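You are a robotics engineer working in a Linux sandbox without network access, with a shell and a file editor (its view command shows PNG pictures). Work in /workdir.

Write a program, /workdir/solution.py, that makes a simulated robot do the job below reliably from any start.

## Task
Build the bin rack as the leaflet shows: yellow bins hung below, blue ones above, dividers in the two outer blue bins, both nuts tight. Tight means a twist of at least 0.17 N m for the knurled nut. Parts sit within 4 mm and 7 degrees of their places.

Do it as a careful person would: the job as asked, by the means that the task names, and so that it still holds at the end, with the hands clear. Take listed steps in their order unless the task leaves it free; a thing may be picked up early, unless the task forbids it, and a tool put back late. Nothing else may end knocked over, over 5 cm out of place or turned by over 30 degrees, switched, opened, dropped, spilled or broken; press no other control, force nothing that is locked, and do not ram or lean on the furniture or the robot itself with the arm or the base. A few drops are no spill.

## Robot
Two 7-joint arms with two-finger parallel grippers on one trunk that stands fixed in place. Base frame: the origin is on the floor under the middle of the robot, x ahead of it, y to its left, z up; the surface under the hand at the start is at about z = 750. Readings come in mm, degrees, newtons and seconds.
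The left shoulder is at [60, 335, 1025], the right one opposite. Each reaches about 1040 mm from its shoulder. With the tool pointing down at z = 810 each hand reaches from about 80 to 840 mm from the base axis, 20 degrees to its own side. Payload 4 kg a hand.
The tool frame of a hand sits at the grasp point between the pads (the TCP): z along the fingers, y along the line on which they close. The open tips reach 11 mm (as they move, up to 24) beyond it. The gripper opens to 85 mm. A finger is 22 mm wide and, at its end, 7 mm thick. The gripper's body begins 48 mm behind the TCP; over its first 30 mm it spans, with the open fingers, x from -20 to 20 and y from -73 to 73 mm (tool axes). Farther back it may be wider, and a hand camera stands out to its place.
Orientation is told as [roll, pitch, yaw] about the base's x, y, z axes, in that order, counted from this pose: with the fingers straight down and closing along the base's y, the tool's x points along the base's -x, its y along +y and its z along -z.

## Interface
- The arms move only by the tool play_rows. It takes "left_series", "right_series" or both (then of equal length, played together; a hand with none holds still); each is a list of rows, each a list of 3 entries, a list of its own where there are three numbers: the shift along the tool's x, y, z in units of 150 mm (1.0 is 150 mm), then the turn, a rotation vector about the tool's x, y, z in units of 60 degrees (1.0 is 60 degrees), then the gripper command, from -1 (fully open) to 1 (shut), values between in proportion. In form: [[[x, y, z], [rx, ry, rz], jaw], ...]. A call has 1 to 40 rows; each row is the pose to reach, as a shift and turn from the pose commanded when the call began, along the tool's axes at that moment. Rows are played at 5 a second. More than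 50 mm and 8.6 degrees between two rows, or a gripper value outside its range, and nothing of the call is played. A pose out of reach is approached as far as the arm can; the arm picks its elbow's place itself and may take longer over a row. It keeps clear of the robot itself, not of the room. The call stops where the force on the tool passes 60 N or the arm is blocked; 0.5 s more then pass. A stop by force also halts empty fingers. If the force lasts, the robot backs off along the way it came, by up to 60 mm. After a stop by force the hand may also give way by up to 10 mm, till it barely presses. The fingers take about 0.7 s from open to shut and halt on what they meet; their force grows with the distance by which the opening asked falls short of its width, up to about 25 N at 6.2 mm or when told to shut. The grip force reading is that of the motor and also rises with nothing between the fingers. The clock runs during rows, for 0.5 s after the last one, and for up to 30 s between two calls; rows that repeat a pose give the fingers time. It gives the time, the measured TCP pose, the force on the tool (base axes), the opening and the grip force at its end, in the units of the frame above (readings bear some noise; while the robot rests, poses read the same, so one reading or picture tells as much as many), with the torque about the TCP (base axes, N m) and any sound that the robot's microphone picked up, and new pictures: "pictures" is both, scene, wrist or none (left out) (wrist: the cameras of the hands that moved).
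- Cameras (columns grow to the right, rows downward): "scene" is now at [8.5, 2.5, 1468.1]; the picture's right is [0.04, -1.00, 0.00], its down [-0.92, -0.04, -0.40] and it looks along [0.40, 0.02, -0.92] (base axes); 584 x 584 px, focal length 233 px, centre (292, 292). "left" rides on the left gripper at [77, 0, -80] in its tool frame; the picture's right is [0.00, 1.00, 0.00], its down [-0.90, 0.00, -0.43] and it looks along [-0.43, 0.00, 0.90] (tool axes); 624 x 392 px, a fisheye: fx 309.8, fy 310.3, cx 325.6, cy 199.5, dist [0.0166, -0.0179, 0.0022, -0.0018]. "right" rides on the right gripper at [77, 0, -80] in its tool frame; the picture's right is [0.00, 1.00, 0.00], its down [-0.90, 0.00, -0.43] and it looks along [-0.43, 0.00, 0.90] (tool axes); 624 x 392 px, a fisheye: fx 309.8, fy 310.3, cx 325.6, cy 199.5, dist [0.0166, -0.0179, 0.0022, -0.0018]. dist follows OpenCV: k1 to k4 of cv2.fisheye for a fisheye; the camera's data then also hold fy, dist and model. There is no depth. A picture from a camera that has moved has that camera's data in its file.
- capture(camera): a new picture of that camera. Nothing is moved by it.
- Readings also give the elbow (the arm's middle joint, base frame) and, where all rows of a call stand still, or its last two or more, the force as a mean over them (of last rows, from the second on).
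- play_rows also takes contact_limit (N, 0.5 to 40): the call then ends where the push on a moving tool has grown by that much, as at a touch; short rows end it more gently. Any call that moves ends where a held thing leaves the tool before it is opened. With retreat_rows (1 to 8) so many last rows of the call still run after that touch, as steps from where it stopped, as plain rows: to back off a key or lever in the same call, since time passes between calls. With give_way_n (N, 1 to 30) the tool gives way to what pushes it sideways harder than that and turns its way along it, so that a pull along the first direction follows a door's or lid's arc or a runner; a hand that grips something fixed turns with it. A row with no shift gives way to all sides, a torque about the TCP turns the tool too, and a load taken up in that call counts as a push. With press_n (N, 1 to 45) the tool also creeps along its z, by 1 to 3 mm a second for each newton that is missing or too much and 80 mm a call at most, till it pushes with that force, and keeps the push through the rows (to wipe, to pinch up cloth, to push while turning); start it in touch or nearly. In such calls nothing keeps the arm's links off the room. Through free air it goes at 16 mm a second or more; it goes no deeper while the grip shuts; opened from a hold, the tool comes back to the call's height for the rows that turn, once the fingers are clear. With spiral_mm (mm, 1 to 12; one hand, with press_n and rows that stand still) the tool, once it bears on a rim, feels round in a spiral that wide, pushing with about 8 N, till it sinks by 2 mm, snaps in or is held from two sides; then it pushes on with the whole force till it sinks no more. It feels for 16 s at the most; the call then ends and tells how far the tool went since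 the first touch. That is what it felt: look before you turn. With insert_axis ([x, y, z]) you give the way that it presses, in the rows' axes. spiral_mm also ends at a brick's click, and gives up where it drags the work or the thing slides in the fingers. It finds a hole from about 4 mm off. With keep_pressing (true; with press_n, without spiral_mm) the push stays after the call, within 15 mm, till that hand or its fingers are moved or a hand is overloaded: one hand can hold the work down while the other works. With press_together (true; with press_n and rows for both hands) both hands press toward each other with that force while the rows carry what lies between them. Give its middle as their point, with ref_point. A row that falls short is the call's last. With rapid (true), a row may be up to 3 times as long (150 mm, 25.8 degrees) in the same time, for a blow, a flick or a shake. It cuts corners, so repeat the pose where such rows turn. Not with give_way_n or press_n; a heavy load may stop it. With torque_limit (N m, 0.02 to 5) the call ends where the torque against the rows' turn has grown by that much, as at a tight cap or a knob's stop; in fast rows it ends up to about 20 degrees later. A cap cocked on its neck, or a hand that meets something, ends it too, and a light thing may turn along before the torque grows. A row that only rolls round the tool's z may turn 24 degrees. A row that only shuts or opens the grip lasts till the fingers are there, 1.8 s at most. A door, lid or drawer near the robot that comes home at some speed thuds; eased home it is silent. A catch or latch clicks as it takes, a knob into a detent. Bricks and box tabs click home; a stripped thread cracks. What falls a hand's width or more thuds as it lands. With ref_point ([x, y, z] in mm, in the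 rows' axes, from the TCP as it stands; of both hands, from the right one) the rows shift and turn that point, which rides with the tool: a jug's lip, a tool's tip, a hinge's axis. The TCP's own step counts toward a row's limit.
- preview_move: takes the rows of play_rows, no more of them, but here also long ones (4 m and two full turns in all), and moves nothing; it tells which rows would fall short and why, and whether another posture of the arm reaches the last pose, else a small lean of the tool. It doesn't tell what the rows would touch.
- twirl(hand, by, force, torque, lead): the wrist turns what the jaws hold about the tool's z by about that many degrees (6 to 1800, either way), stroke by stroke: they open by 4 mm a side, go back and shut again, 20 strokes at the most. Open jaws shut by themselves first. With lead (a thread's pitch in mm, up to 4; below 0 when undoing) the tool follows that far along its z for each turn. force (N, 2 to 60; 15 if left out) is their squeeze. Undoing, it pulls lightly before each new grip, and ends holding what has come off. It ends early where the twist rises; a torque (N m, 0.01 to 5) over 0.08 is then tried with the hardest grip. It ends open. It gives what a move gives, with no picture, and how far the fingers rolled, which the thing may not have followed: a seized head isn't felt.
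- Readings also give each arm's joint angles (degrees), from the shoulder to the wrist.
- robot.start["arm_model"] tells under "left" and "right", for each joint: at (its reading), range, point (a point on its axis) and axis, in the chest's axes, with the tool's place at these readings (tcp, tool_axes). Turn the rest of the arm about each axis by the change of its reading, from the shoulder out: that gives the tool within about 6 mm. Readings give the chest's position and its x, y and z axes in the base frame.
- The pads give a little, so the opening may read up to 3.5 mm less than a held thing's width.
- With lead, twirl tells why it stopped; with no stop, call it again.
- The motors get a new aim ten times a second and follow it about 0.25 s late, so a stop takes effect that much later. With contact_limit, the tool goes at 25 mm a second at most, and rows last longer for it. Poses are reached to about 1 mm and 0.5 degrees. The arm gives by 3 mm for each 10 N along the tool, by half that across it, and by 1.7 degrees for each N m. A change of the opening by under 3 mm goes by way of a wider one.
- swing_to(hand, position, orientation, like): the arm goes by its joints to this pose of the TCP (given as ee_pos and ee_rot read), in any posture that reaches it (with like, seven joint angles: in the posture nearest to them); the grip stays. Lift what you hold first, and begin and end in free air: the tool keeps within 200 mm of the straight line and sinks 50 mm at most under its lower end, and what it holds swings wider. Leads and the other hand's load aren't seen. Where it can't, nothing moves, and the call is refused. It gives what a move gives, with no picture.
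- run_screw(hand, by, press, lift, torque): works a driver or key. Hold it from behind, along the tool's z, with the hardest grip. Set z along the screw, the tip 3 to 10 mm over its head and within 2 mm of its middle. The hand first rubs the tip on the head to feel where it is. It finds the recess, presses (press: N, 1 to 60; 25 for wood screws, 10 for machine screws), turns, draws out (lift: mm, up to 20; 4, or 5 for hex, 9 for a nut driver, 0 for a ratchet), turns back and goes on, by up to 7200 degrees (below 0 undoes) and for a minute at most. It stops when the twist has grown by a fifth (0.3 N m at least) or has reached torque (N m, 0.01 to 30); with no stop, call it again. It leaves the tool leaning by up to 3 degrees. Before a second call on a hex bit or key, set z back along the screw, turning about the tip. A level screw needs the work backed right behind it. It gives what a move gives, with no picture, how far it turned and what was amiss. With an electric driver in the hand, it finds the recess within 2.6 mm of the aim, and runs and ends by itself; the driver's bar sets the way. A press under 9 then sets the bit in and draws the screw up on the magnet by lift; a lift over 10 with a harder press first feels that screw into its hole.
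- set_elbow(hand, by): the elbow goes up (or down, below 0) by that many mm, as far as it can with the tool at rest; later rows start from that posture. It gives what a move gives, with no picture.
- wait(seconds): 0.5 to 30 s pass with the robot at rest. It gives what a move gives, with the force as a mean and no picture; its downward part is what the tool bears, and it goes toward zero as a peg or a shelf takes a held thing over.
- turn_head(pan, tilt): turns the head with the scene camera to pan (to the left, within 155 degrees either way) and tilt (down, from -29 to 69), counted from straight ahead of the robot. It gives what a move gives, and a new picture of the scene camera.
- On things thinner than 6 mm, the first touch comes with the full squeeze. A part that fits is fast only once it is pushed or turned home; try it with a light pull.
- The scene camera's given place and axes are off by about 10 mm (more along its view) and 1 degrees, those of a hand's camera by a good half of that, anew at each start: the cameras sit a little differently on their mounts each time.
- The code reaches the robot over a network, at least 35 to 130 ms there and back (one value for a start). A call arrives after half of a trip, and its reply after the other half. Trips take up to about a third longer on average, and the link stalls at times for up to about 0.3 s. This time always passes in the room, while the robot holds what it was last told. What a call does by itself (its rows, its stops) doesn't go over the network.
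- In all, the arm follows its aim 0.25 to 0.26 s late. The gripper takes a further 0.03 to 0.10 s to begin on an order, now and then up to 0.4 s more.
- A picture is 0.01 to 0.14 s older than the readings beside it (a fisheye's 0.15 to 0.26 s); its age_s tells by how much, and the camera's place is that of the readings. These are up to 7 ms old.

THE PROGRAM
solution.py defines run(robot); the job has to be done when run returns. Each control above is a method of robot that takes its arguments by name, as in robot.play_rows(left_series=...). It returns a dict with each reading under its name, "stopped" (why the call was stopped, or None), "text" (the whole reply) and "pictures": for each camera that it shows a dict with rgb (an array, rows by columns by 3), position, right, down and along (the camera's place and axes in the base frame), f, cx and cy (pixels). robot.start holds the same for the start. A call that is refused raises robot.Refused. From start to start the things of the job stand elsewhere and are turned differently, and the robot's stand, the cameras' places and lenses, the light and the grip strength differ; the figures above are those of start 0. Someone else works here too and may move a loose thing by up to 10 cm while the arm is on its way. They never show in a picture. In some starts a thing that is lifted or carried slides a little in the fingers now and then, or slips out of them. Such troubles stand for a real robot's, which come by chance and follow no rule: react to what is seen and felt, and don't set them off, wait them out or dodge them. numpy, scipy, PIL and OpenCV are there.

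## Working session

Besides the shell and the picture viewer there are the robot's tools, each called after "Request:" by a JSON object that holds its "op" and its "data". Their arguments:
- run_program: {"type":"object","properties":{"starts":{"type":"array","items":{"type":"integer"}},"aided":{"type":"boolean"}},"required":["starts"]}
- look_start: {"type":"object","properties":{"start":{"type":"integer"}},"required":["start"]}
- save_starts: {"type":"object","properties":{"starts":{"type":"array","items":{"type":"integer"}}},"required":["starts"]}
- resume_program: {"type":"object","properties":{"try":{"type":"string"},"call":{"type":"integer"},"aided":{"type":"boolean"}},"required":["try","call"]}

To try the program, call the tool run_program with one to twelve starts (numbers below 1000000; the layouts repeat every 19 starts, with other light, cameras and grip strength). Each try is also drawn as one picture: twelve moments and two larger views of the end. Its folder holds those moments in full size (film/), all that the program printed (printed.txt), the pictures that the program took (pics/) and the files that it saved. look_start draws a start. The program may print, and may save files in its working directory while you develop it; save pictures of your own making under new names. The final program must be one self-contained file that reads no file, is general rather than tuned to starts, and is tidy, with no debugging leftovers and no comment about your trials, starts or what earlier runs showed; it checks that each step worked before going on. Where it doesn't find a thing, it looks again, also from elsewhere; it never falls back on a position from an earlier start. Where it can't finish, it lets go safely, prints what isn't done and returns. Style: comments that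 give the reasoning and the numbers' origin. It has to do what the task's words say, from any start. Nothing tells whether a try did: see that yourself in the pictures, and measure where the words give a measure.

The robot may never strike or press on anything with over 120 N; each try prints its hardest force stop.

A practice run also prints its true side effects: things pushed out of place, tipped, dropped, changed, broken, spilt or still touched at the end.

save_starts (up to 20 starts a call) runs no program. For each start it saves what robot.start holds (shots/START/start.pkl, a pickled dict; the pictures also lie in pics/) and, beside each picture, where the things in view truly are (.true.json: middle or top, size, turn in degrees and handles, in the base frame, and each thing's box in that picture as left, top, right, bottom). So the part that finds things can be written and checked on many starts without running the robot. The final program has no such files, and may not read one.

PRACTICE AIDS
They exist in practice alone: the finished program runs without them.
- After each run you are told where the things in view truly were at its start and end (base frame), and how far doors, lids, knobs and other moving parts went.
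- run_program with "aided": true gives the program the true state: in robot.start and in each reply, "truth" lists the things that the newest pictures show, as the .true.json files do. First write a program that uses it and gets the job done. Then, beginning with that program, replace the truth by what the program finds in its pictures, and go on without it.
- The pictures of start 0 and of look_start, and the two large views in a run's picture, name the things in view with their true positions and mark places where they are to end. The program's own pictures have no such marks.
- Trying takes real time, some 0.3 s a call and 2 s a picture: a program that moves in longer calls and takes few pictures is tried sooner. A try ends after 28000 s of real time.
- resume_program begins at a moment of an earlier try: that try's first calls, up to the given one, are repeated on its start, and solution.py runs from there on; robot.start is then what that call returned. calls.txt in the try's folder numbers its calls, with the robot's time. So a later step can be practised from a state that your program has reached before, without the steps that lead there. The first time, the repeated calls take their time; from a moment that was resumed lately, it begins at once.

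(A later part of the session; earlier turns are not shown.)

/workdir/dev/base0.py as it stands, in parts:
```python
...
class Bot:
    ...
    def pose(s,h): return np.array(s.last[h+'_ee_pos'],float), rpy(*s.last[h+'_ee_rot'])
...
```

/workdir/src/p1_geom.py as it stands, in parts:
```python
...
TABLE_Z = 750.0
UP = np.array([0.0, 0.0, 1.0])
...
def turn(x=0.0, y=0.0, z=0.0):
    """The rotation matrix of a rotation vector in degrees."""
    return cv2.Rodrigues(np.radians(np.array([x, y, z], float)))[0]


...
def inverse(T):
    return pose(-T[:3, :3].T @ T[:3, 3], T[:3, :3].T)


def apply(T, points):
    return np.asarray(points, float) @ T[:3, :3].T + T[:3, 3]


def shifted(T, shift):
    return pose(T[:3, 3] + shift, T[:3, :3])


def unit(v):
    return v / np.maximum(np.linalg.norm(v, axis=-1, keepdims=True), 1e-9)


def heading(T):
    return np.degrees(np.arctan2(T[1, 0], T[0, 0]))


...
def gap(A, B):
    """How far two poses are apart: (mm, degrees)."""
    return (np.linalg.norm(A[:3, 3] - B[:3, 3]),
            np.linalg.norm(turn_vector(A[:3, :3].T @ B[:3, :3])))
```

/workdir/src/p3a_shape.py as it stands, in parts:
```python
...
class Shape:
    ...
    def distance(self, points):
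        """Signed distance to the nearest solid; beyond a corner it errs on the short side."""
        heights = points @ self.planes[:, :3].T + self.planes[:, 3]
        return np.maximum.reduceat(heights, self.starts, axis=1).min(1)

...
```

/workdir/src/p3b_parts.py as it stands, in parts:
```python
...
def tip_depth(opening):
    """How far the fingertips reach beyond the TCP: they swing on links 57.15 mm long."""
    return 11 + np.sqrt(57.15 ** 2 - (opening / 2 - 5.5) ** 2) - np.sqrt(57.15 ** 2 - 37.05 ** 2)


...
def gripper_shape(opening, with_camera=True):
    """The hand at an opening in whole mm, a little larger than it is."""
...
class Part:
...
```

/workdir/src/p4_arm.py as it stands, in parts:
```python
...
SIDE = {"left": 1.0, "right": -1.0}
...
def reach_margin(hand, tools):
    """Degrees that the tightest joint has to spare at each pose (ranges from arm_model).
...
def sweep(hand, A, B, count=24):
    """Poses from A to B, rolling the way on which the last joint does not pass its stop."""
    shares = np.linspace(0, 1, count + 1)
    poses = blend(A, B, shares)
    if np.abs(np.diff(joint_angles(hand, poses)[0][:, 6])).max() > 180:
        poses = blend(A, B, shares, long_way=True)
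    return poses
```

```bash
cd /workdir; cat > src/p8_plan.py <<'E'


# ----------------------------------------------------------------------------
# Planning: grasps, room and routes
# ----------------------------------------------------------------------------
X, Y, Z = np.eye(3)
STANDOFF = 70.0  # from this far back, the camera has the grasped spot in the middle of its picture


class Grasp:
    """A way to hold a part: the tool's pose in the part's frame, and the openings that go with it."""

    def __init__(self, contact, closing, approach, width, depth, play, cost):
        axes = np.c_[np.cross(closing, approach), closing, approach]
        self.pose = pose(np.add(contact, approach * (depth - tip_depth(width))), axes)
        self.width, self.cost = width, cost
        self.wide, self.loose = round(min(width + 2 * play, 85)), round(width + 5)


def pinches(contact, closing, approach, width, depths, leans=(0, 15, 30), cost=0.0, plays=(9, 4)):
    """Grasps of one spot: leaning about the closing line, with the tips so deep beyond the spot."""
    return [Grasp(contact, flip * closing, turn(*(angle * closing)) @ approach, width, depth, play,
                  cost + 0.03 * abs(angle) + 0.5 * i + 0.7 * j)
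            for angle in sorted({s * a for a in leans for s in (-1, 1)}) for flip in (-1, 1)
            for i, depth in enumerate(depths) for j, play in enumerate(plays)]


def all_grasps():
    """Each kind's grasps; those that cost 3 or more serve to pick up what has fallen over."""
    grasps = {kind: [] for kind in ("bin", "rail", "sign", "sleeve", "nut", "divider")}
    grasps["bin"] += pinches((0, 35.9, 32), Y, -Z, 9.6, (9,))  # hook and back wall together
    grasps["bin"] += pinches((0, 8, 33), X, -Z, 53.8, (14, 6, 2), cost=0.5)
    grasps["bin"] += pinches((0, 0, 10), X, Z, 53.8, (12,), cost=3)
    grasps["bin"] += pinches((0, -22, 16), X, Y, 53.8, (10,), cost=3)
    grasps["bin"] += pinches((0, 20, 16), X, -Y, 53.8, (10,), cost=3)
    for s in (-1, 1):
        grasps["bin"] += pinches((s * 25.6, 17.5, 32), X, -Z, BIN_WALL, (8,), (0,), 1.0, (5,))
        grasps["bin"] += pinches((s * 25.6, -22, 29), X, -Z, BIN_WALL, (8,), (0, 15, 30), 1.5, (5,))
        grasps["bin"] += pinches((s * 16, 24, 19.7), Z, -s * X, 39.4, (8,), (0, 20), 3)
        for x in (-34, 34):
            grasps["rail"] += pinches((x, 0, 17.8), Z, s * Y, 35.6, (6, 4), (0,), 3)
        for x in (-119.5, 119.5):
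            grasps["sign"] += pinches((x, 0, 13.25), Z, s * Y, 7.9, (5, 3), (0,), 3, (6,))
        grasps["divider"] += pinches((0, 0, 14), X, s * Y, 46.4, (0.9,), (0,), 3)
    for x in (0, -25, 25, -50, 50):
        grasps["rail"] += pinches((x, 0, 26), Y, -Z, 3.2, (11, 6), cost=abs(x) / 30)
        grasps["sign"] += pinches((x, 0, 40), Y, -Z, 3.4, (13, 7), cost=abs(x) / 30)
    grasps["sleeve"] += pinches((0, 0, 24), Y, -Z, 19.6, (8, 3), (0, 30, 40), plays=(12, 5))
    grasps["sleeve"] += pinches((0, 0, 20), Y, -Z, 19.6, (2,), (50, 90), 3)
    grasps["nut"] += pinches((0, 0, 15), Y, -Z, 24, (5,), (0,), plays=(12, 5))
    grasps["nut"] += pinches((0, 0, 15), Y, -Z, 24, (3.5,), (15, 25), 0.5, (12, 5))
    grasps["nut"] += pinches((0, 0, 4), Y, Z, 15.8, (3,), (0, 15), 3)
    grasps["nut"] += pinches((0, 0, -2), Y, X, 15.8, (6,), (0,), 3)
    grasps["divider"] += pinches((0, 0, 37), Y, -Z, 2.8, (9,), plays=(7,))
    grasps["divider"] += pinches((0, 0, 43), X, -Z, 21.8, (2,), (0, 20), 2, (6,))
    return grasps


GRASPS = all_grasps()
SYMMETRIES = {"bin": [np.eye(4)],
              "nut": [pose(rotation=turn(z=a)) for a in range(0, 360, 15)],
              "sleeve": [pose([0, 0, z], turn(x=over) @ turn(z=a))
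                         for z, over in ((0, 0), (35.7, 180)) for a in range(0, 360, 15)],
              **{kind: [np.eye(4), pose(rotation=turn(z=180))] for kind in ("rail", "sign", "divider")}}


def backed(tool, distance):
    return shifted(tool, -distance * tool[:3, 2])


def separation(shape, T, other, other_T, far=30.0):
    """The gap between two shapes, up to far: wherever convex solids meet, an edge of one is in the other."""
    relative = inverse(T) @ other_T
    least = far
    for a, b, move in ((shape, other, relative), (other, shape, inverse(relative))):
        middle = apply(move, b.middle)
        if np.linalg.norm(middle - np.clip(middle, a.low, a.high)) > b.radius + far:
            return far
        points = apply(move, b.points)
        points = points[((points > a.low - far) & (points < a.high + far)).all(1)]
        if len(points):
            least = min(least, a.distance(points).min())
    return least


class World:
    """What is known to be where."""

    def __init__(self):
        self.parts, self.clutter = [], np.zeros((0, 3))

    def room(self, shape, T, ignore=()):
        """The gap between a shape and the nearest thing, up to 30 mm."""
        least = min([30.0] + [separation(shape, T, p.shape, p.pose) for p in self.parts if p not in ignore])
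        points = apply(inverse(T), self.clutter)
        points = points[((points > shape.low - 40) & (points < shape.high + 40)).all(1)]
        # The clutter's points lie loosely on its surface, so it gets 10 mm more.
        return min(least, shape.distance(points).min() - 10) if len(points) else least

    def hand_cost(self, part, T, grasp, taking):
        """What speaks against the hand's way in (taking) or out at a part at T; inf if it is barred."""
        tool = T @ grasp.pose
        gripper = gripper_shape(grasp.wide if taking else grasp.loose)
        ground = apply(T, part.shape.corners)[:, 2].min() if taking else TABLE_Z
        tips = apply(tool, gripper_shape(round(grasp.width)).corners)[:, 2]
        if tips.min() < min(ground, GROUNDS[1]) + 0.4:
            return np.inf
        ways = [(gripper, backed(tool, d)) for d in (0, 15, 35, STANDOFF)]
        if taking and min(separation(shape, at, part.shape, T) for shape, at in ways[:2]) < 0.3:
            return np.inf
        ways += [(gripper_shape(round(grasp.width)), shifted(tool, h * UP)) for h in (20, 50, 90)]
        least = 30.0
        for shape, at in ways:
            least = min(least, self.room(shape, at, [part]))
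            if least < 1.2:
                return np.inf
        return 0.4 * max(0.0, 7 - least) + 0.04 * max(0.0, 20 - least)

    def stances(self, hand, part, T, grasp, rise):
        """A part at T looks the same turned by its symmetries: those poses with their cost in reach."""
        poses = np.array([T @ S for S in SYMMETRIES[part.kind]])
        tools = poses @ grasp.pose
        steep = tools[:, 2, 2] < -0.55
        if not steep.any():
            return []
        poses, tools = poses[steep], tools[steep]
        lifted, back = tools.copy(), tools.copy()
        lifted[:, 2, 3] += rise
        back[:, :3, 3] -= STANDOFF * tools[:, :3, 2]
        margin = reach_margin(hand.name, np.concatenate([tools, lifted, back])).reshape(3, -1).min(0)
        costs = 0.12 * np.maximum(0, 25 - margin) + 0.3 * np.maximum(0, 14 - margin)
        return sorted([(c, P) for c, P, m in zip(costs, poses, margin) if m > 7], key=lambda pair: pair[0])

    def best_stance(self, stances, part, grasp, taking):
        best = (np.inf, None)
        for cost, T in stances:
            if cost >= best[0]:
                break
            best = min(best, (cost + self.hand_cost(part, T, grasp, taking), T), key=lambda pair: pair[0])
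        return best

    def plan(self, hands, part, goal, rise, taking=True):
        """The best (cost, hand, grasp, pose to take it at, pose to put it at) for a direct move.

        With goal None only the taking counts, with taking False only the putting.
        """
        options = []
        for hand, grasp in itertools.product(hands, GRASPS[part.kind]):
            take = self.stances(hand, part, part.pose, grasp, 45) if taking else [(0.0, None)]
            put = take and (self.stances(hand, part, goal, grasp, rise) if goal is not None else [(0.0, None)])
            if put:
                options.append((grasp.cost + take[0][0] + put[0][0], hand, grasp, take, put))
        plans = []
        for least, hand, grasp, take, put in sorted(options, key=lambda option: option[0]):
            if taking and goal is not None and plans and least >= plans[0][0]:
                break
            take_cost, at = self.best_stance(take, part, grasp, True) if taking else take[0]
            if take_cost < np.inf:
                put_cost, to = self.best_stance(put, part, grasp, False) if goal is not None else put[0]
                if put_cost < np.inf:
                    plans.append((grasp.cost + take_cost + put_cost, hand, grasp, at, to))
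                    plans.sort(key=lambda plan: plan[0])
        return plans

    def route(self, hand, goal):
        """Poses by way of which the hand and its load get to goal, no higher than they must."""
        start, load = hand.aim, [hand.load] if hand.load else []
        bodies = [(gripper_shape(round(max(hand.opening, hand.order))), np.eye(4))]
        bodies += [(part.shape, hand.grip) for part in load]
        other = hand.rig.other(hand)

        def room(tool):
            gaps = [self.room(shape, tool @ T, load) for shape, T in bodies]
            gaps += [separation(shape, tool @ T, gripper_shape(85), other.tool) for shape, T in bodies]
            return min(gaps + [lowest(tool) - TABLE_Z - 25])  # pens and pegs stand up to 25 mm high

        def lowest(tool):
            return min(apply(tool @ T, shape.corners)[:, 2].min() for shape, T in bodies)

        # The ends may be nearer to things than the way between them.
        need_start, need_goal = min(room(start) - 1, 18), min(room(goal) - 1, 18)
        shoulder = np.array([60.0, SIDE[hand.name] * 335.0, 0.0])
        for floor, pull in [(0, 0)] + list(itertools.product(range(830, 1040, 30), (0, 45, -45, 90))):
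            vias = [shifted(T, max(0.0, floor - lowest(T)) * UP + pull * unit((shoulder - T[:3, 3]) * [1, 1, 0]))
                    for T in (start, goal)]
            legs = [sweep(hand.name, a, b, int(2 + max(gap(a, b)[0] / 20, count)))
                    for a, b, count in ((start, vias[0], 0), (*vias, 24), (vias[1], goal, 0))]
            if reach_margin(hand.name, np.concatenate(legs)[2:]).min() < min(4, reach_margin(hand.name, start[None])[0]):
                continue
            ends = [(need_start, start), (need_goal, goal)]
            if all(room(T) >= min([18] + [need + 0.15 * gap(T, end)[0] for need, end in ends])
                   for T in np.concatenate(legs)):
                return vias + [goal]
        return None
E
cat > dev/t_plan.py <<'E'
import sys; sys.path.insert(0,'dev')
from lib import *
class H:
    def __init__(s,n): s.name=n
hands=[H('left'),H('right')]
for s in map(int,sys.argv[1:]):
    W=World(); ps,W.clutter=pickle.load(open(f'tmp/world{s}.pkl','rb')); W.parts=[Part(*p) for p in ps]
    fh=W.parts.pop(); W.parts+=[Part('holder',fh.pose)]+[Part('divider',fh.pose@pose([0,y,0])) for y in HOLDER_SLOTS]
    F=W.parts[0].pose; F=pose([*F[:2,3],750],turn(z=heading(F)))
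    binat=lambda x,z:F@pose([x,-HOOK_Y,z-1.5])
    steps=[('rail',None,[F@pose([0,0,12])],158),('bin','yellow',[binat(x,12) for x in NOTCHES],30),('sleeve',None,[F@pose([x,0,48]) for x in(-150,150)],122),('rail',None,[F@pose([0,0,84])],86),
      ('bin','blue',[binat(x,84) for x in NOTCHES],30),('divider',None,[binat(x,84)@pose([0,SLOT_Y,2.6]) for x in(-102,102)],47),('sign',None,[F@pose([0,0,120])],50),('nut',None,[F@pose([x,0,137.5]) for x in(-150,150)],32)]
    out=f'{s}: '; t=time.time()
    for kind,col,goals,rise in steps:
        for goal in goals:
            best=None
            for p in W.parts:
                if p.kind==kind and (col is None or p.colour==col) and not p.placed:
                    pl=W.plan(hands,p,goal,rise)
                    if pl and (best is None or pl[0][0]<best[0][0]): best=(pl[0],p)
                    q=p
            if best:
                (c,h,g,at,to),p=best; out+=f"{kind[0]}{h.name[0].upper()}{g.width:.0f}/{np.degrees(np.arccos(-g.pose[2,2])):.0f}={c:.1f} "
            else: p=q; out+=f'{kind}:NONE({len(W.plan(hands,p,None,rise))},{len(W.plan(hands,p,goal,rise,False))}) '
            p.pose=goal; p.placed=True
    print(out,'%.0fs'%(time.time()-t),flush=True)
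E
export OMP_NUM_THREADS=1 OPENBLAS_NUM_THREADS=1; (python dev/t_plan.py 0 1 2 3 4 5 6 7 8 9 > /tmp/o1 2>&1 &  python dev/t_plan.py 10 11 12 13 14 15 16 17 18 > /tmp/o2 2>&1; wait); cat /tmp/o1 /tmp/o2
```

```text
0: rR3/0=0.4 bL3/0=1.5 bL10/0=1.1 bL10/0=1.1 bL3/15=1.9 sL20/30=2.1 sL20/40=2.2 rR3/0=0.9 bR10/0=1.1 bR10/0=1.1 bL10/0=1.1 bL10/0=1.1 dL3/0=0.5 dL3/0=0.5 sR3/0=0.1 nR24/15=1.4 nR24/0=0.5  21s
1: rR3/0=0.0 bL3/0=1.5 bL10/0=1.1 bL10/0=1.1 bL10/15=3.2 sR20/30=2.2 sL20/30=2.1 rR3/0=0.0 bL10/0=1.1 bL10/0=1.1 bL10/0=1.1 bL10/0=1.1 dL3/0=0.5 dL3/15=1.3 sR3/0=0.1 nR24/0=0.4 nR24/0=1.1  26s
2: rR3/0=0.2 bL3/15=2.4 bL10/0=1.1 bL10/0=1.1 bL10/15=2.8 sL20/30=2.0 sR20/30=2.1 rR3/0=0.5 bR10/0=1.1 bL10/0=1.2 bL10/0=1.4 bL10/0=1.5 dL3/15=2.3 dL3/0=0.5 sR3/0=0.1 nR24/0=0.5 nR24/15=1.4  14s
3: rR3/0=0.2 bL3/0=1.5 bL10/0=1.1 bL10/0=1.4 bL10/15=2.9 sL20/30=2.6 sleeve:NONE(0,80) rR3/0=0.9 bL54/0=1.1 bL10/0=1.1 bL10/0=1.1 bL3/0=1.5 dL3/0=0.5 dL3/15=1.8 sR3/0=0.1 nR24/15=1.4 nR24/0=0.5  20s
4: rail:NONE(168,32) bL3/0=1.5 bL3/0=1.8 bL3/0=1.6 bL3/15=5.7 sR20/40=2.7 sL20/30=2.6 rail:NONE(128,100) bL3/0=1.5 bL3/0=1.5 bR3/15=1.9 bL3/15=1.9 dL3/0=0.5 dL3/15=2.6 sR3/30=4.3 nL24/25=1.8 nR24/15=3.0  19s
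5: rR3/0=0.9 bL3/0=1.5 bL10/0=1.1 bL10/0=1.1 bL3/0=2.8 sL20/30=2.4 sL20/30=2.1 rR3/0=1.9 bL10/0=1.1 bL10/0=1.1 bL10/0=1.3 bL10/0=1.4 dL3/0=0.5 dL3/0=0.5 sR3/0=0.1 nL24/0=1.1 nL24/0=1.2  25s
6: rR3/0=1.1 bL3/0=1.5 bR3/0=1.9 bL3/15=1.9 bR3/15=5.1 sR20/30=2.1 sleeve:NONE(88,0) rR3/0=0.8 bR10/0=1.4 bR10/0=1.1 bR3/15=1.9 bin:NONE(54,4) dL3/0=0.5 dL3/30=2.5 sR3/0=0.3 nR24/15=1.5 nut:NONE(4,0)  28s
7: rR3/0=0.0 bL3/0=1.5 bL10/0=1.1 bL10/0=1.1 bL3/0=2.9 sleeve:NONE(96,0) sR20/30=2.4 rR3/0=0.0 bL3/0=1.5 bL10/0=1.1 bL10/0=1.1 bL10/0=1.1 dL3/15=1.3 dL3/0=0.5 sR3/0=0.1 nL24/15=3.1 nR24/25=2.1  31s
8: rL3/15=1.1 bL3/0=1.5 bL10/0=1.1 bL3/0=2.0 bL3/0=2.9 sL20/40=2.2 sR20/30=3.8 rR3/15=0.4 bL10/0=1.1 bL10/0=1.1 bL10/0=1.4 bL3/0=2.1 dL3/0=0.5 dL3/15=1.3 sR3/15=0.7 nL24/15=1.4 nR24/15=1.8  20s
9: rR3/0=0.5 bR3/0=1.5 bL10/0=1.1 bL10/0=1.1 bL10/15=3.0 sR20/40=2.2 sR20/30=2.1 rR3/0=0.0 bL10/0=1.1 bR10/0=1.1 bL10/0=1.1 bR3/15=1.9 dL3/0=0.5 dL3/0=0.5 sR3/0=0.7 nL24/0=0.5 nR24/0=0.4  23s
10: rL3/30=1.9 bL3/0=1.5 bL10/0=1.4 bL3/0=2.5 bL3/15=3.1 sR20/40=2.5 sleeve:NONE(0,80) rL3/30=3.8 bL3/0=1.5 bL3/0=1.5 bL3/15=2.0 bL3/15=3.9 dL3/0=0.5 dL3/15=1.4 sR3/30=2.3 nL24/15=1.6 nR24/25=3.7  17s
11: rR3/0=0.0 bL3/0=1.5 bL10/0=1.2 bL10/0=1.5 bin:NONE(32,12) sR20/30=2.4 sR20/30=3.1 rR3/0=0.0 bL10/0=1.1 bL10/0=1.1 bR10/0=1.6 bin:NONE(42,16) dL3/15=1.3 divider:NONE(4,16) sR3/0=0.4 nR24/0=0.5 nut:NONE(0,20)  17s
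12: rR3/0=0.2 bL3/0=2.0 bL10/0=1.3 bL10/0=1.5 bL3/0=3.5 sL20/40=2.4 sR20/30=2.3 rR3/0=0.0 bL3/15=2.4 bL10/0=1.1 bL10/0=1.4 bL3/0=1.5 dL3/15=1.3 dL3/0=1.1 sR3/0=0.1 nR24/0=1.1 nR24/15=1.4  25s
13: rR3/0=1.7 bL3/0=1.5 bL10/0=1.1 bR3/15=1.9 bL3/15=3.9 sR20/30=2.3 sL20/30=3.1 rR3/15=2.2 bL10/0=1.1 bL10/0=1.3 bL3/0=2.3 bL3/15=2.5 dL3/0=0.5 dL3/15=1.3 sR3/15=0.7 nR24/15=1.5 nut:NONE(28,0)  23s
14: rL3/0=0.0 bL3/0=1.5 bL10/0=1.1 bL10/0=1.1 bR3/15=2.5 sR20/30=2.3 sL20/40=2.2 rR3/0=0.0 bL10/0=1.1 bL10/0=1.3 bL10/0=1.1 bL3/15=1.9 dL3/0=0.5 dL3/0=0.5 sR3/0=0.1 nL24/15=1.4 nR24/0=0.4  25s
15: rR3/0=0.2 bL3/0=1.6 bL10/0=1.2 bL10/0=1.3 bL10/15=2.6 sR20/40=2.1 sR20/30=2.2 rR3/0=0.9 bL10/0=1.1 bL10/0=1.1 bL3/0=1.5 bL3/15=2.3 dL3/0=0.5 dL3/15=1.3 sR3/0=0.1 nR24/0=1.9 nR24/25=3.0  21s
16: rR3/0=0.2 bL3/0=1.5 bL10/0=1.1 bL10/0=1.1 bL3/15=1.9 sR20/30=2.3 sR20/30=3.5 rR3/0=0.0 bL10/0=1.1 bL10/0=1.1 bL10/0=1.5 bR3/15=2.0 dL3/0=0.5 dL3/15=1.3 sR3/0=0.1 nR24/0=1.4 nR24/0=0.7  26s
17: rR3/0=0.2 bL3/0=1.5 bL10/0=1.1 bL10/0=1.1 bL10/15=2.9 sR20/30=2.3 sL20/30=2.1 rR3/0=0.9 bL10/0=1.1 bL10/0=1.1 bL10/0=1.1 bL10/0=1.1 dL3/0=0.5 dL3/15=1.3 sR3/0=0.1 nR24/0=0.5 nR24/15=1.8  27s
18: rR3/15=1.1 bL3/0=1.5 bL10/0=1.1 bL10/0=1.1 bL10/15=2.6 sL20/30=2.3 sL20/30=2.0 rR3/15=0.7 bL10/0=1.1 bL10/0=1.1 bL10/0=1.1 bL10/0=1.1 dL3/0=0.5 dL3/0=0.7 sign:NONE(16,392) nL24/0=0.5 nR24/25=2.4  25s
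```

```bash
cd /workdir; ls; ls src dev; wc -l src/*.py; cat dev/mk.sh; cat src/p1_geom.py src/p2_cam.py
```

```text
__pycache__
dev
pics
runs
shots
solution.py
src
start0
surv
tmp
dev:
base0.py
base1.py
base2.py
cal0.py
cal1.py
cal2.py
fitgeo.py
geo.py
lib.py
lib0.py
m_survey.py
m_survey2.py
mk.sh
old_shape.py
t_find.py
t_plan.py

src:
p1_geom.py
p2_cam.py
p3a_shape.py
p3b_parts.py
p4_arm.py
p5_hand.py
p6_fit.py
p7_find.py
p8_plan.py
   61 src/p1_geom.py
   88 src/p2_cam.py
  109 src/p3a_shape.py
  115 src/p3b_parts.py
   79 src/p4_arm.py
   96 src/p5_hand.py
  241 src/p6_fit.py
  225 src/p7_find.py
  194 src/p8_plan.py
 1208 total
#!/bin/bash
# usage: mk.sh main.py  -> concatenates src/p*.py and the given main into solution.py
cd /workdir; cat src/p[0-9]*.py "$@" > solution.py; python -m py_compile solution.py && wc -l solution.py
import functools
import itertools

import cv2
import numpy as np
from scipy import ndimage
from scipy.optimize import least_squares
from scipy.spatial.transform import Rotation

# ----------------------------------------------------------------------------
# Poses: 4 x 4 matrices in the base frame, mm and degrees
# ----------------------------------------------------------------------------
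TABLE_Z = 750.0
UP = np.array([0.0, 0.0, 1.0])


def pose(position=(0, 0, 0), rotation=None):
    T = np.eye(4)
    T[:3, 3] = position
    if rotation is not None:
        T[:3, :3] = rotation
    return T


def turn(x=0.0, y=0.0, z=0.0):
    """The rotation matrix of a rotation vector in degrees."""
    return cv2.Rodrigues(np.radians(np.array([x, y, z], float)))[0]


def turn_vector(R):
    return Rotation.from_matrix(R[:3, :3]).as_rotvec(degrees=True)


def inverse(T):
    return pose(-T[:3, :3].T @ T[:3, 3], T[:3, :3].T)


def apply(T, points):
    return np.asarray(points, float) @ T[:3, :3].T + T[:3, 3]


def shifted(T, shift):
    return pose(T[:3, 3] + shift, T[:3, :3])


def unit(v):
    return v / np.maximum(np.linalg.norm(v, axis=-1, keepdims=True), 1e-9)


def heading(T):
    return np.degrees(np.arctan2(T[1, 0], T[0, 0]))


def lean(T):
    return np.degrees(np.arccos(np.clip(T[2, 2], -1, 1)))


def gap(A, B):
    """How far two poses are apart: (mm, degrees)."""
    return (np.linalg.norm(A[:3, 3] - B[:3, 3]),
            np.linalg.norm(turn_vector(A[:3, :3].T @ B[:3, :3])))


# ----------------------------------------------------------------------------
# Hand cameras
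# ----------------------------------------------------------------------------
# The camera's nominal place on the tool, from the robot's description.
MOUNT = pose([76.9, 0.0, -79.9],
             np.array([[0.0, -0.9026, -0.4305], [1.0, 0.0, 0.0], [0.0, -0.4305, 0.9026]]))


class View:
    """A fisheye picture with the pose of the tool that carried the camera."""

    def __init__(self, picture, opening, mount=MOUNT):
        axes = np.array([picture["right"], picture["down"], picture["along"]], float).T
        told = pose(picture["position"], Rotation.from_matrix(axes).as_matrix())
        self.tool = told @ inverse(MOUNT)
        self.rgb = np.ascontiguousarray(picture["rgb"][..., :3])
        self.focal = np.array([picture["f"], picture["fy"]], float)
        self.centre = np.array([picture["cx"], picture["cy"]], float)
        self.dist = np.array(picture["dist"], float)
        self.opening = opening
        self.image = cv2.GaussianBlur(self.rgb.astype(np.float32), (0, 0), 0.6)
        self.clear, self.colours = None, {}
        self.set_mount(mount)

    def set_mount(self, mount):
        self.camera = self.tool @ mount
        self.eye = self.camera[:3, 3]

    def _bend(self, angle):
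        a2 = angle * angle
        k = self.dist
        return angle * (1 + a2 * (k[0] + a2 * (k[1] + a2 * (k[2] + a2 * k[3]))))

    def project(self, points):
        c = (points - self.eye) @ self.camera[:3, :3]
        radius = np.maximum(np.hypot(c[..., 0], c[..., 1]), 1e-9)
        angle = np.arctan2(radius, c[..., 2])
        # The lens formula folds back beyond the picture's rim; keep such points outside.
        bent = np.where(angle < 1.25, self._bend(angle), 9.0)
        return c[..., :2] * (bent / radius)[..., None] * self.focal + self.centre

    def camera_rays(self, pixels):
        d = (np.asarray(pixels, float) - self.centre) / self.focal
        bent = np.maximum(np.linalg.norm(d, axis=-1), 1e-9)
        angle = bent.copy()
        for _ in range(6):
            angle += bent - self._bend(angle)
        return np.concatenate([d * (np.sin(angle) / bent)[..., None], np.cos(angle)[..., None]], -1)

    def rays(self, pixels):
        return self.camera_rays(pixels) @ self.camera[:3, :3].T

    def on_plane(self, pixels, z):
        d = self.rays(pixels)
        return self.eye + d * ((z - self.eye[2]) / np.minimum(d[..., 2], -1e-3))[..., None]

    def shows(self, pixels):
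        """Which pixels lie well inside both the picture and the lens's image circle."""
        height, width = self.rgb.shape[:2]
        x, y = pixels[..., 0], pixels[..., 1]
        return ((x > 5) & (x < width - 6) & (y > 5) & (y < height - 6)
                & (np.hypot(x - self.centre[0], y - self.centre[1]) < 312))

    def sample(self, pixels, image=None):
        return cv2.remap(self.image if image is None else image, pixels.astype(np.float32), None, cv2.INTER_LINEAR)

    def edges_near(self, points, tangents, reach):
        """The three strongest picture edges within reach pixels of each model point.

        Gives the points' pixels, the normals there, and the edges' offsets and contrasts.
        """
        pixels = self.project(points)
        along = unit(self.project(points + 0.5 * tangents) - pixels)
        across = np.c_[-along[:, 1], along[:, 0]]
        offsets = np.arange(-reach - 1, reach + 1.01, 0.5)
        line = pixels[:, None] + offsets[None, :, None] * across[:, None]
        profile = sum(cv2.remap(self.image, (line + a * along[:, None]).astype(np.float32), None, cv2.INTER_CUBIC)
                      for a in (-1.2, 0, 1.2)) / 3
        # Contrast counts relative to the brightness there, so that shade and exposure matter little.
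        step = np.linalg.norm(profile[:, 2:] - profile[:, :-2], axis=2)
        step /= 0.5 * np.linalg.norm(profile, axis=2).mean(1, keepdims=True) + 40
        peaks = np.where((step[:, 1:-1] > step[:, 2:]) & (step[:, 1:-1] >= step[:, :-2]), step[:, 1:-1], 0)
        best = np.argsort(-peaks, axis=1)[:, :3]
        a, b, c = (np.take_along_axis(step, best + k, 1) for k in (0, 1, 2))
        fine = np.clip(0.25 * (a - c) / np.minimum(a - 2 * b + c, -1e-6), -0.5, 0.5)
        return pixels, across, offsets[best + 2] + fine, np.take_along_axis(peaks, best, 1)
```

```bash
cd /workdir; cat src/p3a_shape.py src/p3b_parts.py
```

```text
# ----------------------------------------------------------------------------
# Shapes: unions of convex prisms
# ----------------------------------------------------------------------------
class Prism:
    """A convex outline drawn out from lo to hi along one axis (0, 1, 2 = x, y, z).

    The outline lies in the other two axes, taken in their order.  The side
    edges of a round prism show only where they form its outline.
    """

    def __init__(self, outline, lo, hi, axis=2, round_=False):
        outline = np.array(outline, float)
        lo, hi = min(lo, hi), max(lo, hi)
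        low, high = (np.insert(outline, axis, level, axis=1) for level in (lo, hi))
        self.corners = np.vstack([low, high])
        along = np.eye(3)[axis]
        sides = unit(np.cross(np.roll(low, -1, 0) - low, along))
        sides *= np.sign(((low - low.mean(0)) * sides).sum(1))[:, None]
        self.planes = np.vstack([np.c_[sides, -(sides * low).sum(1)],
                                 np.r_[-along, lo], np.r_[along, -hi]])
        self.edges = []  # (start, end, normals of the two faces, smooth)
        for i, normal in enumerate(sides):
            j = (i + 1) % len(sides)
            self.edges += [(low[i], low[j], (normal, -along), False),
                           (high[i], high[j], (normal, along), False),
                           (low[j], high[j], (normal, sides[j]), round_)]


def box(x, y, z):
    return Prism([(x[0], y[0]), (x[1], y[0]), (x[1], y[1]), (x[0], y[1])], *z)


def oval(x, y, rx, ry, count=24):
    a = np.arange(count) * 2 * np.pi / count
    grow = 2 / (1 + np.cos(np.pi / count))  # the polygon straddles the true curve
    return np.c_[x + grow * rx * np.cos(a), y + grow * ry * np.sin(a)]


def cylinder(x, y, radius, z, count=24):
    return Prism(oval(x, y, radius, radius, count), *z, round_=True)


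def rim(outline, z, facing):
    """The edges round the mouth of a hole in a level face."""
    points = np.c_[outline, np.full(len(outline), z)]
    normal = UP * facing
    return [(p, q, (normal, normal), False) for p, q in zip(points, np.roll(points, -1, 0))]


class Shape:
    """Solids with sample points along the edges that their union really has."""

    def __init__(self, solids, rims=(), spacing=2.5):
        self.solids = solids
        self.planes = np.vstack([s.planes for s in solids])
        self.starts = np.cumsum([0] + [len(s.planes) for s in solids[:-1]])
        self.corners = np.vstack([s.corners for s in solids])
        self.low, self.high = self.corners.min(0), self.corners.max(0)
        self.middle = (self.low + self.high) / 2
        self.radius = np.linalg.norm(self.corners - self.middle, axis=1).max()
        # Points spread through the body, where its colour shows from any side.
        self.core = np.vstack([c.mean(0) + share * (c[::max(1, len(c) // 12)] - c.mean(0))
                               for c in (s.corners for s in solids) for share in (0.3, 0.7)])
        rows = []
        for p, q, normals, smooth in [e for s in solids for e in s.edges] + list(rims):
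            length = np.linalg.norm(q - p)
            count = max(1, round(length / spacing))
            rows += [(p + (q - p) * (i + 0.5) / count, unit(q - p), normals, smooth, length / count)
                     for i in range(count)]
        points, tangents, normals, smooth, lengths = (np.array(c) for c in zip(*rows))
        # An edge of one solid is no edge of the union where another solid carries on
        # one of its faces or covers it.
        a, b = normals[:, 0], normals[:, 1]
        is_rim = (a * b).sum(1) > 0.999
        on_a, on_b = np.cross(tangents, a), np.cross(tangents, b)
        on_a *= np.sign((on_a * b).sum(1))[:, None]
        on_b *= np.sign((on_b * a).sum(1))[:, None]
        buried = ((self.distance(points + 0.6 * on_a - 0.02 * a) < 0)
                  | (self.distance(points + 0.6 * on_b - 0.02 * b) < 0)
                  | (self.distance(points + 0.1 * (a + b)) < 0))
        self.keep = is_rim | ~buried
        self.points, self.tangents, self.normals, self.smooth, self.lengths = (
            c[self.keep] for c in (points, tangents, normals, smooth, lengths))

    def distance(self, points):
        """Signed distance to the nearest solid; beyond a corner it errs on the short side."""
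        heights = points @ self.planes[:, :3].T + self.planes[:, 3]
        return np.maximum.reduceat(heights, self.starts, axis=1).min(1)

    def crosses(self, starts, ends, grow=0.0):
        """Which of the straight paths pass through the shape, grown by so many mm."""
        height = starts @ self.planes[:, :3].T + self.planes[:, 3] - grow
        rate = (ends - starts) @ self.planes[:, :3].T
        t = -height / np.where(np.abs(rate) < 1e-9, 1e-9, rate)
        enter = np.maximum.reduceat(np.where(rate <= -1e-9, t, 0.0), self.starts, axis=1)
        leave = np.minimum.reduceat(np.where(rate > -1e-9, t, 1.0), self.starts, axis=1)
        return (np.maximum(enter, 0) < np.minimum(leave, 1)).any(1)

    def visible(self, eye):
        """Indices of the edge samples seen from eye, and which of them form the outline."""
        facing = np.einsum("nij,nj->ni", self.normals, eye - self.points) > 0
        contour = facing[:, 0] != facing[:, 1]
        index = np.flatnonzero(contour | (facing.all(1) & ~self.smooth))
        points = self.points[index]
        index = index[~self.crosses(points, eye + 0 * points, -0.1)]
        points = self.points[index] + 0.3 * unit(self.normals[index].sum(1))
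        return index, contour[index] & ~self.crosses(points, 2 * points - eye, -0.1)


# ----------------------------------------------------------------------------
# The kit's parts and the gripper, as measured in hand-camera pictures (mm)
# ----------------------------------------------------------------------------
POST_X, POST_TOP, COLLAR_TOP = 150.0, 160.0, 12.0
BLOCK_HEIGHT, SLEEVE_HEIGHT, SIGN_BLOCK_HEIGHT, NUT_HEIGHT = 36.0, 36.0, 17.5, 20.0
NOTCHES = (-102.0, -34.0, 34.0, 102.0)
BIN_WALL, HOOK_Y, HOOK_Z, SLOT_Y = 2.6, 36.1, 37.4, -1.8  # the middle and ceiling of the hook's gap


def make_bin():
    """Origin under its middle, +y toward the hook."""
    side = [(-32, 0), (33.7, 0), (33.7, 39.4), (-20.6, 39.4), (-40.7, 21), (-40.7, 10.3)]
    inner = (BIN_WALL - 26.9, 26.9 - BIN_WALL)
    solids = [Prism(side, s * 26.9, s * inner[1], 0) for s in (-1, 1)]
    solids += [box(inner, (31.1, 33.7), (0, 39.4)), box(inner, (-32, 31.1), (0, BIN_WALL)),
               box(inner, (-40.7, -38.1), (10.3, 21)),
               Prism([(-32, 0), (-32, BIN_WALL), (-38.1, 10.3), (-40.7, 10.3)], *inner, 0),
               box((-20, 20), (33.7, 40.7), (37, 39.4)), box((-20, 20), (38.3, 40.7), (26.4, 37))]
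    solids += [box((s * inner[1], s * 21.3), (SLOT_Y + 2 * t, SLOT_Y + 5.6 * t), (BIN_WALL, 35.2))
               for s in (-1, 1) for t in (-1, 1)]  # the ribs that form the divider's slots
    return Shape(solids)


def make_crosspiece(height, between):
    """Two end blocks with holes for the posts, and what joins them; x runs along it."""
    blocks = [box((s * 139.1, s * 160.9), (-8.9, 8.9), (0, height)) for s in (-1, 1)]
    rims = [edge for s in (-1, 1) for z, facing in ((height, 1), (0, -1))
            for edge in rim(oval(s * POST_X, 0, 5.4, 4.5, 12), z, facing)]
    return Shape(blocks + between, rims)


def make_rail():
    teeth = [Prism([(x - 12.8, 35.6), (x + 12.8, 35.6), (x + 10, 41.6), (x - 10, 41.6)], -1.6, 1.6, 1)
             for x in (-68, 0, 68)]
    teeth += [Prism([(s * 123.2, 35.6), (s * 138.7, 35.6), (s * 136, 41.6), (s * 126, 41.6)], -1.6, 1.6, 1)
              for s in (-1, 1)]
    return make_crosspiece(35.6, teeth + [box((-139.1, 139.1), (-1.6, 1.6), (0, 35.6))])


def make_turned(steps, bore):
    """A round part from (radius, bottom, top) steps, with a hole through it."""
    hole = oval(0, 0, bore, bore, 12)
    return Shape([cylinder(0, 0, radius, z) for radius, *z in steps],
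                 rim(hole, steps[-1][2], 1) + rim(hole, 0, -1))


def divider_solids(y):
    return [box((-23.2, 23.2), (y - 1.4, y + 1.4), (0, 34)), box((-10.9, 10.9), (y - 1.4, y + 1.4), (34, 47.3))]


HOLDER_SLOTS = (-22.5, 22.5)
HOLDER_BLOCK = box((-31, 31), (-36.5, 36.5), (0, 9.5))
SHAPES = {
    # The foot's origin lies between the posts; the bins hang over its plate, on the -y side.
    "foot": Shape([box((-165, 165), (-109.5, 20.5), (0, 5.5))]
                  + [cylinder(s * POST_X, 0, radius, z, 16) for s in (-1, 1)
                     for radius, z in ((8.8, (5.5, COLLAR_TOP)), (3.9, (COLLAR_TOP, POST_TOP)))]),
    "bin": make_bin(),
    "rail": make_rail(),
    "sign": make_crosspiece(17.2, [box((-139.1, 139.1), (-4.8, 4.8), (9.3, 17.2)),
                                   box((-99.7, 99.7), (-1.7, 1.7), (17.2, 51.3))]),
    "sleeve": make_turned([(9.8, 0, 35.7)], 4.9),
    "nut": make_turned([(7.9, 0, 9.7), (12, 9.7, NUT_HEIGHT)], 4.0),
    "divider": Shape(divider_solids(0)),
    "holder": Shape([HOLDER_BLOCK]),
    # Alone, a white divider hardly shows from afar; the pair in its wooden holder does.
    "full holder": Shape([solid for y in HOLDER_SLOTS for solid in divider_solids(y)] + [HOLDER_BLOCK]),
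}
COLOURS = {"foot": "grey", "rail": "grey", "sign": "dark", "sleeve": "black", "nut": "red",
           "divider": "grey", "holder": "pale", "full holder": "pale"}


def tip_depth(opening):
    """How far the fingertips reach beyond the TCP: they swing on links 57.15 mm long."""
    return 11 + np.sqrt(57.15 ** 2 - (opening / 2 - 5.5) ** 2) - np.sqrt(57.15 ** 2 - 37.05 ** 2)


@functools.lru_cache(None)
def pad_shape(opening):
    """The finger ends as the camera sees them; their near edge is bevelled."""
    y, tip = opening / 2, tip_depth(opening) + 0.3
    return Shape([box((-10.8, 10.0), (s * y, s * (y + 7)), (tip - 37.5, tip)) for s in (-1, 1)], spacing=1.5)


@functools.lru_cache(None)
def gripper_shape(opening, with_camera=True):
    """The hand at an opening in whole mm, a little larger than it is."""
    y, tip = opening / 2, tip_depth(opening)
    solids = [box((-20, 20), (-38, 38), (-100, -48))]
    for s in (-1, 1):
        solids += [box((-11, 11), (s * y, s * (y + 7)), (tip - 38, tip)),
                   Prism([(s * (y + 7), tip - 5), (s * (y + 11), tip - 7), (s * (y + 14), tip - 20),
                          (s * (y + 14), tip - 44), (s * (y + 7), tip - 44)], -9, 9, 0),
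                   Prism([(s * y, tip - 39), (s * (y + 33), tip - 42), (s * max(y + 33, 60), -100), (s * 5, -100)],
                         -19, 19, 0)]
    if with_camera:
        solids += [cylinder(0, 0, 45, (-310, -100), 8), box((-55, -20), (-16, 16), (-122, -82)),
                   box((64, 99), (-14, 14), (-118, -80)), box((20, 72), (-47, 47), (-168, -112))]
    return Shape(solids, spacing=6)


class Part:
    def __init__(self, kind, T, colour=None):
        self.kind, self.pose, self.colour = kind, T, colour or COLOURS.get(kind)
        self.shape = SHAPES[kind]
        self.placed = False

    @property
    def middle(self):
        return apply(self.pose, self.shape.middle)

    def __str__(self):
        return f"{self.colour} bin" if self.kind == "bin" else self.kind
```

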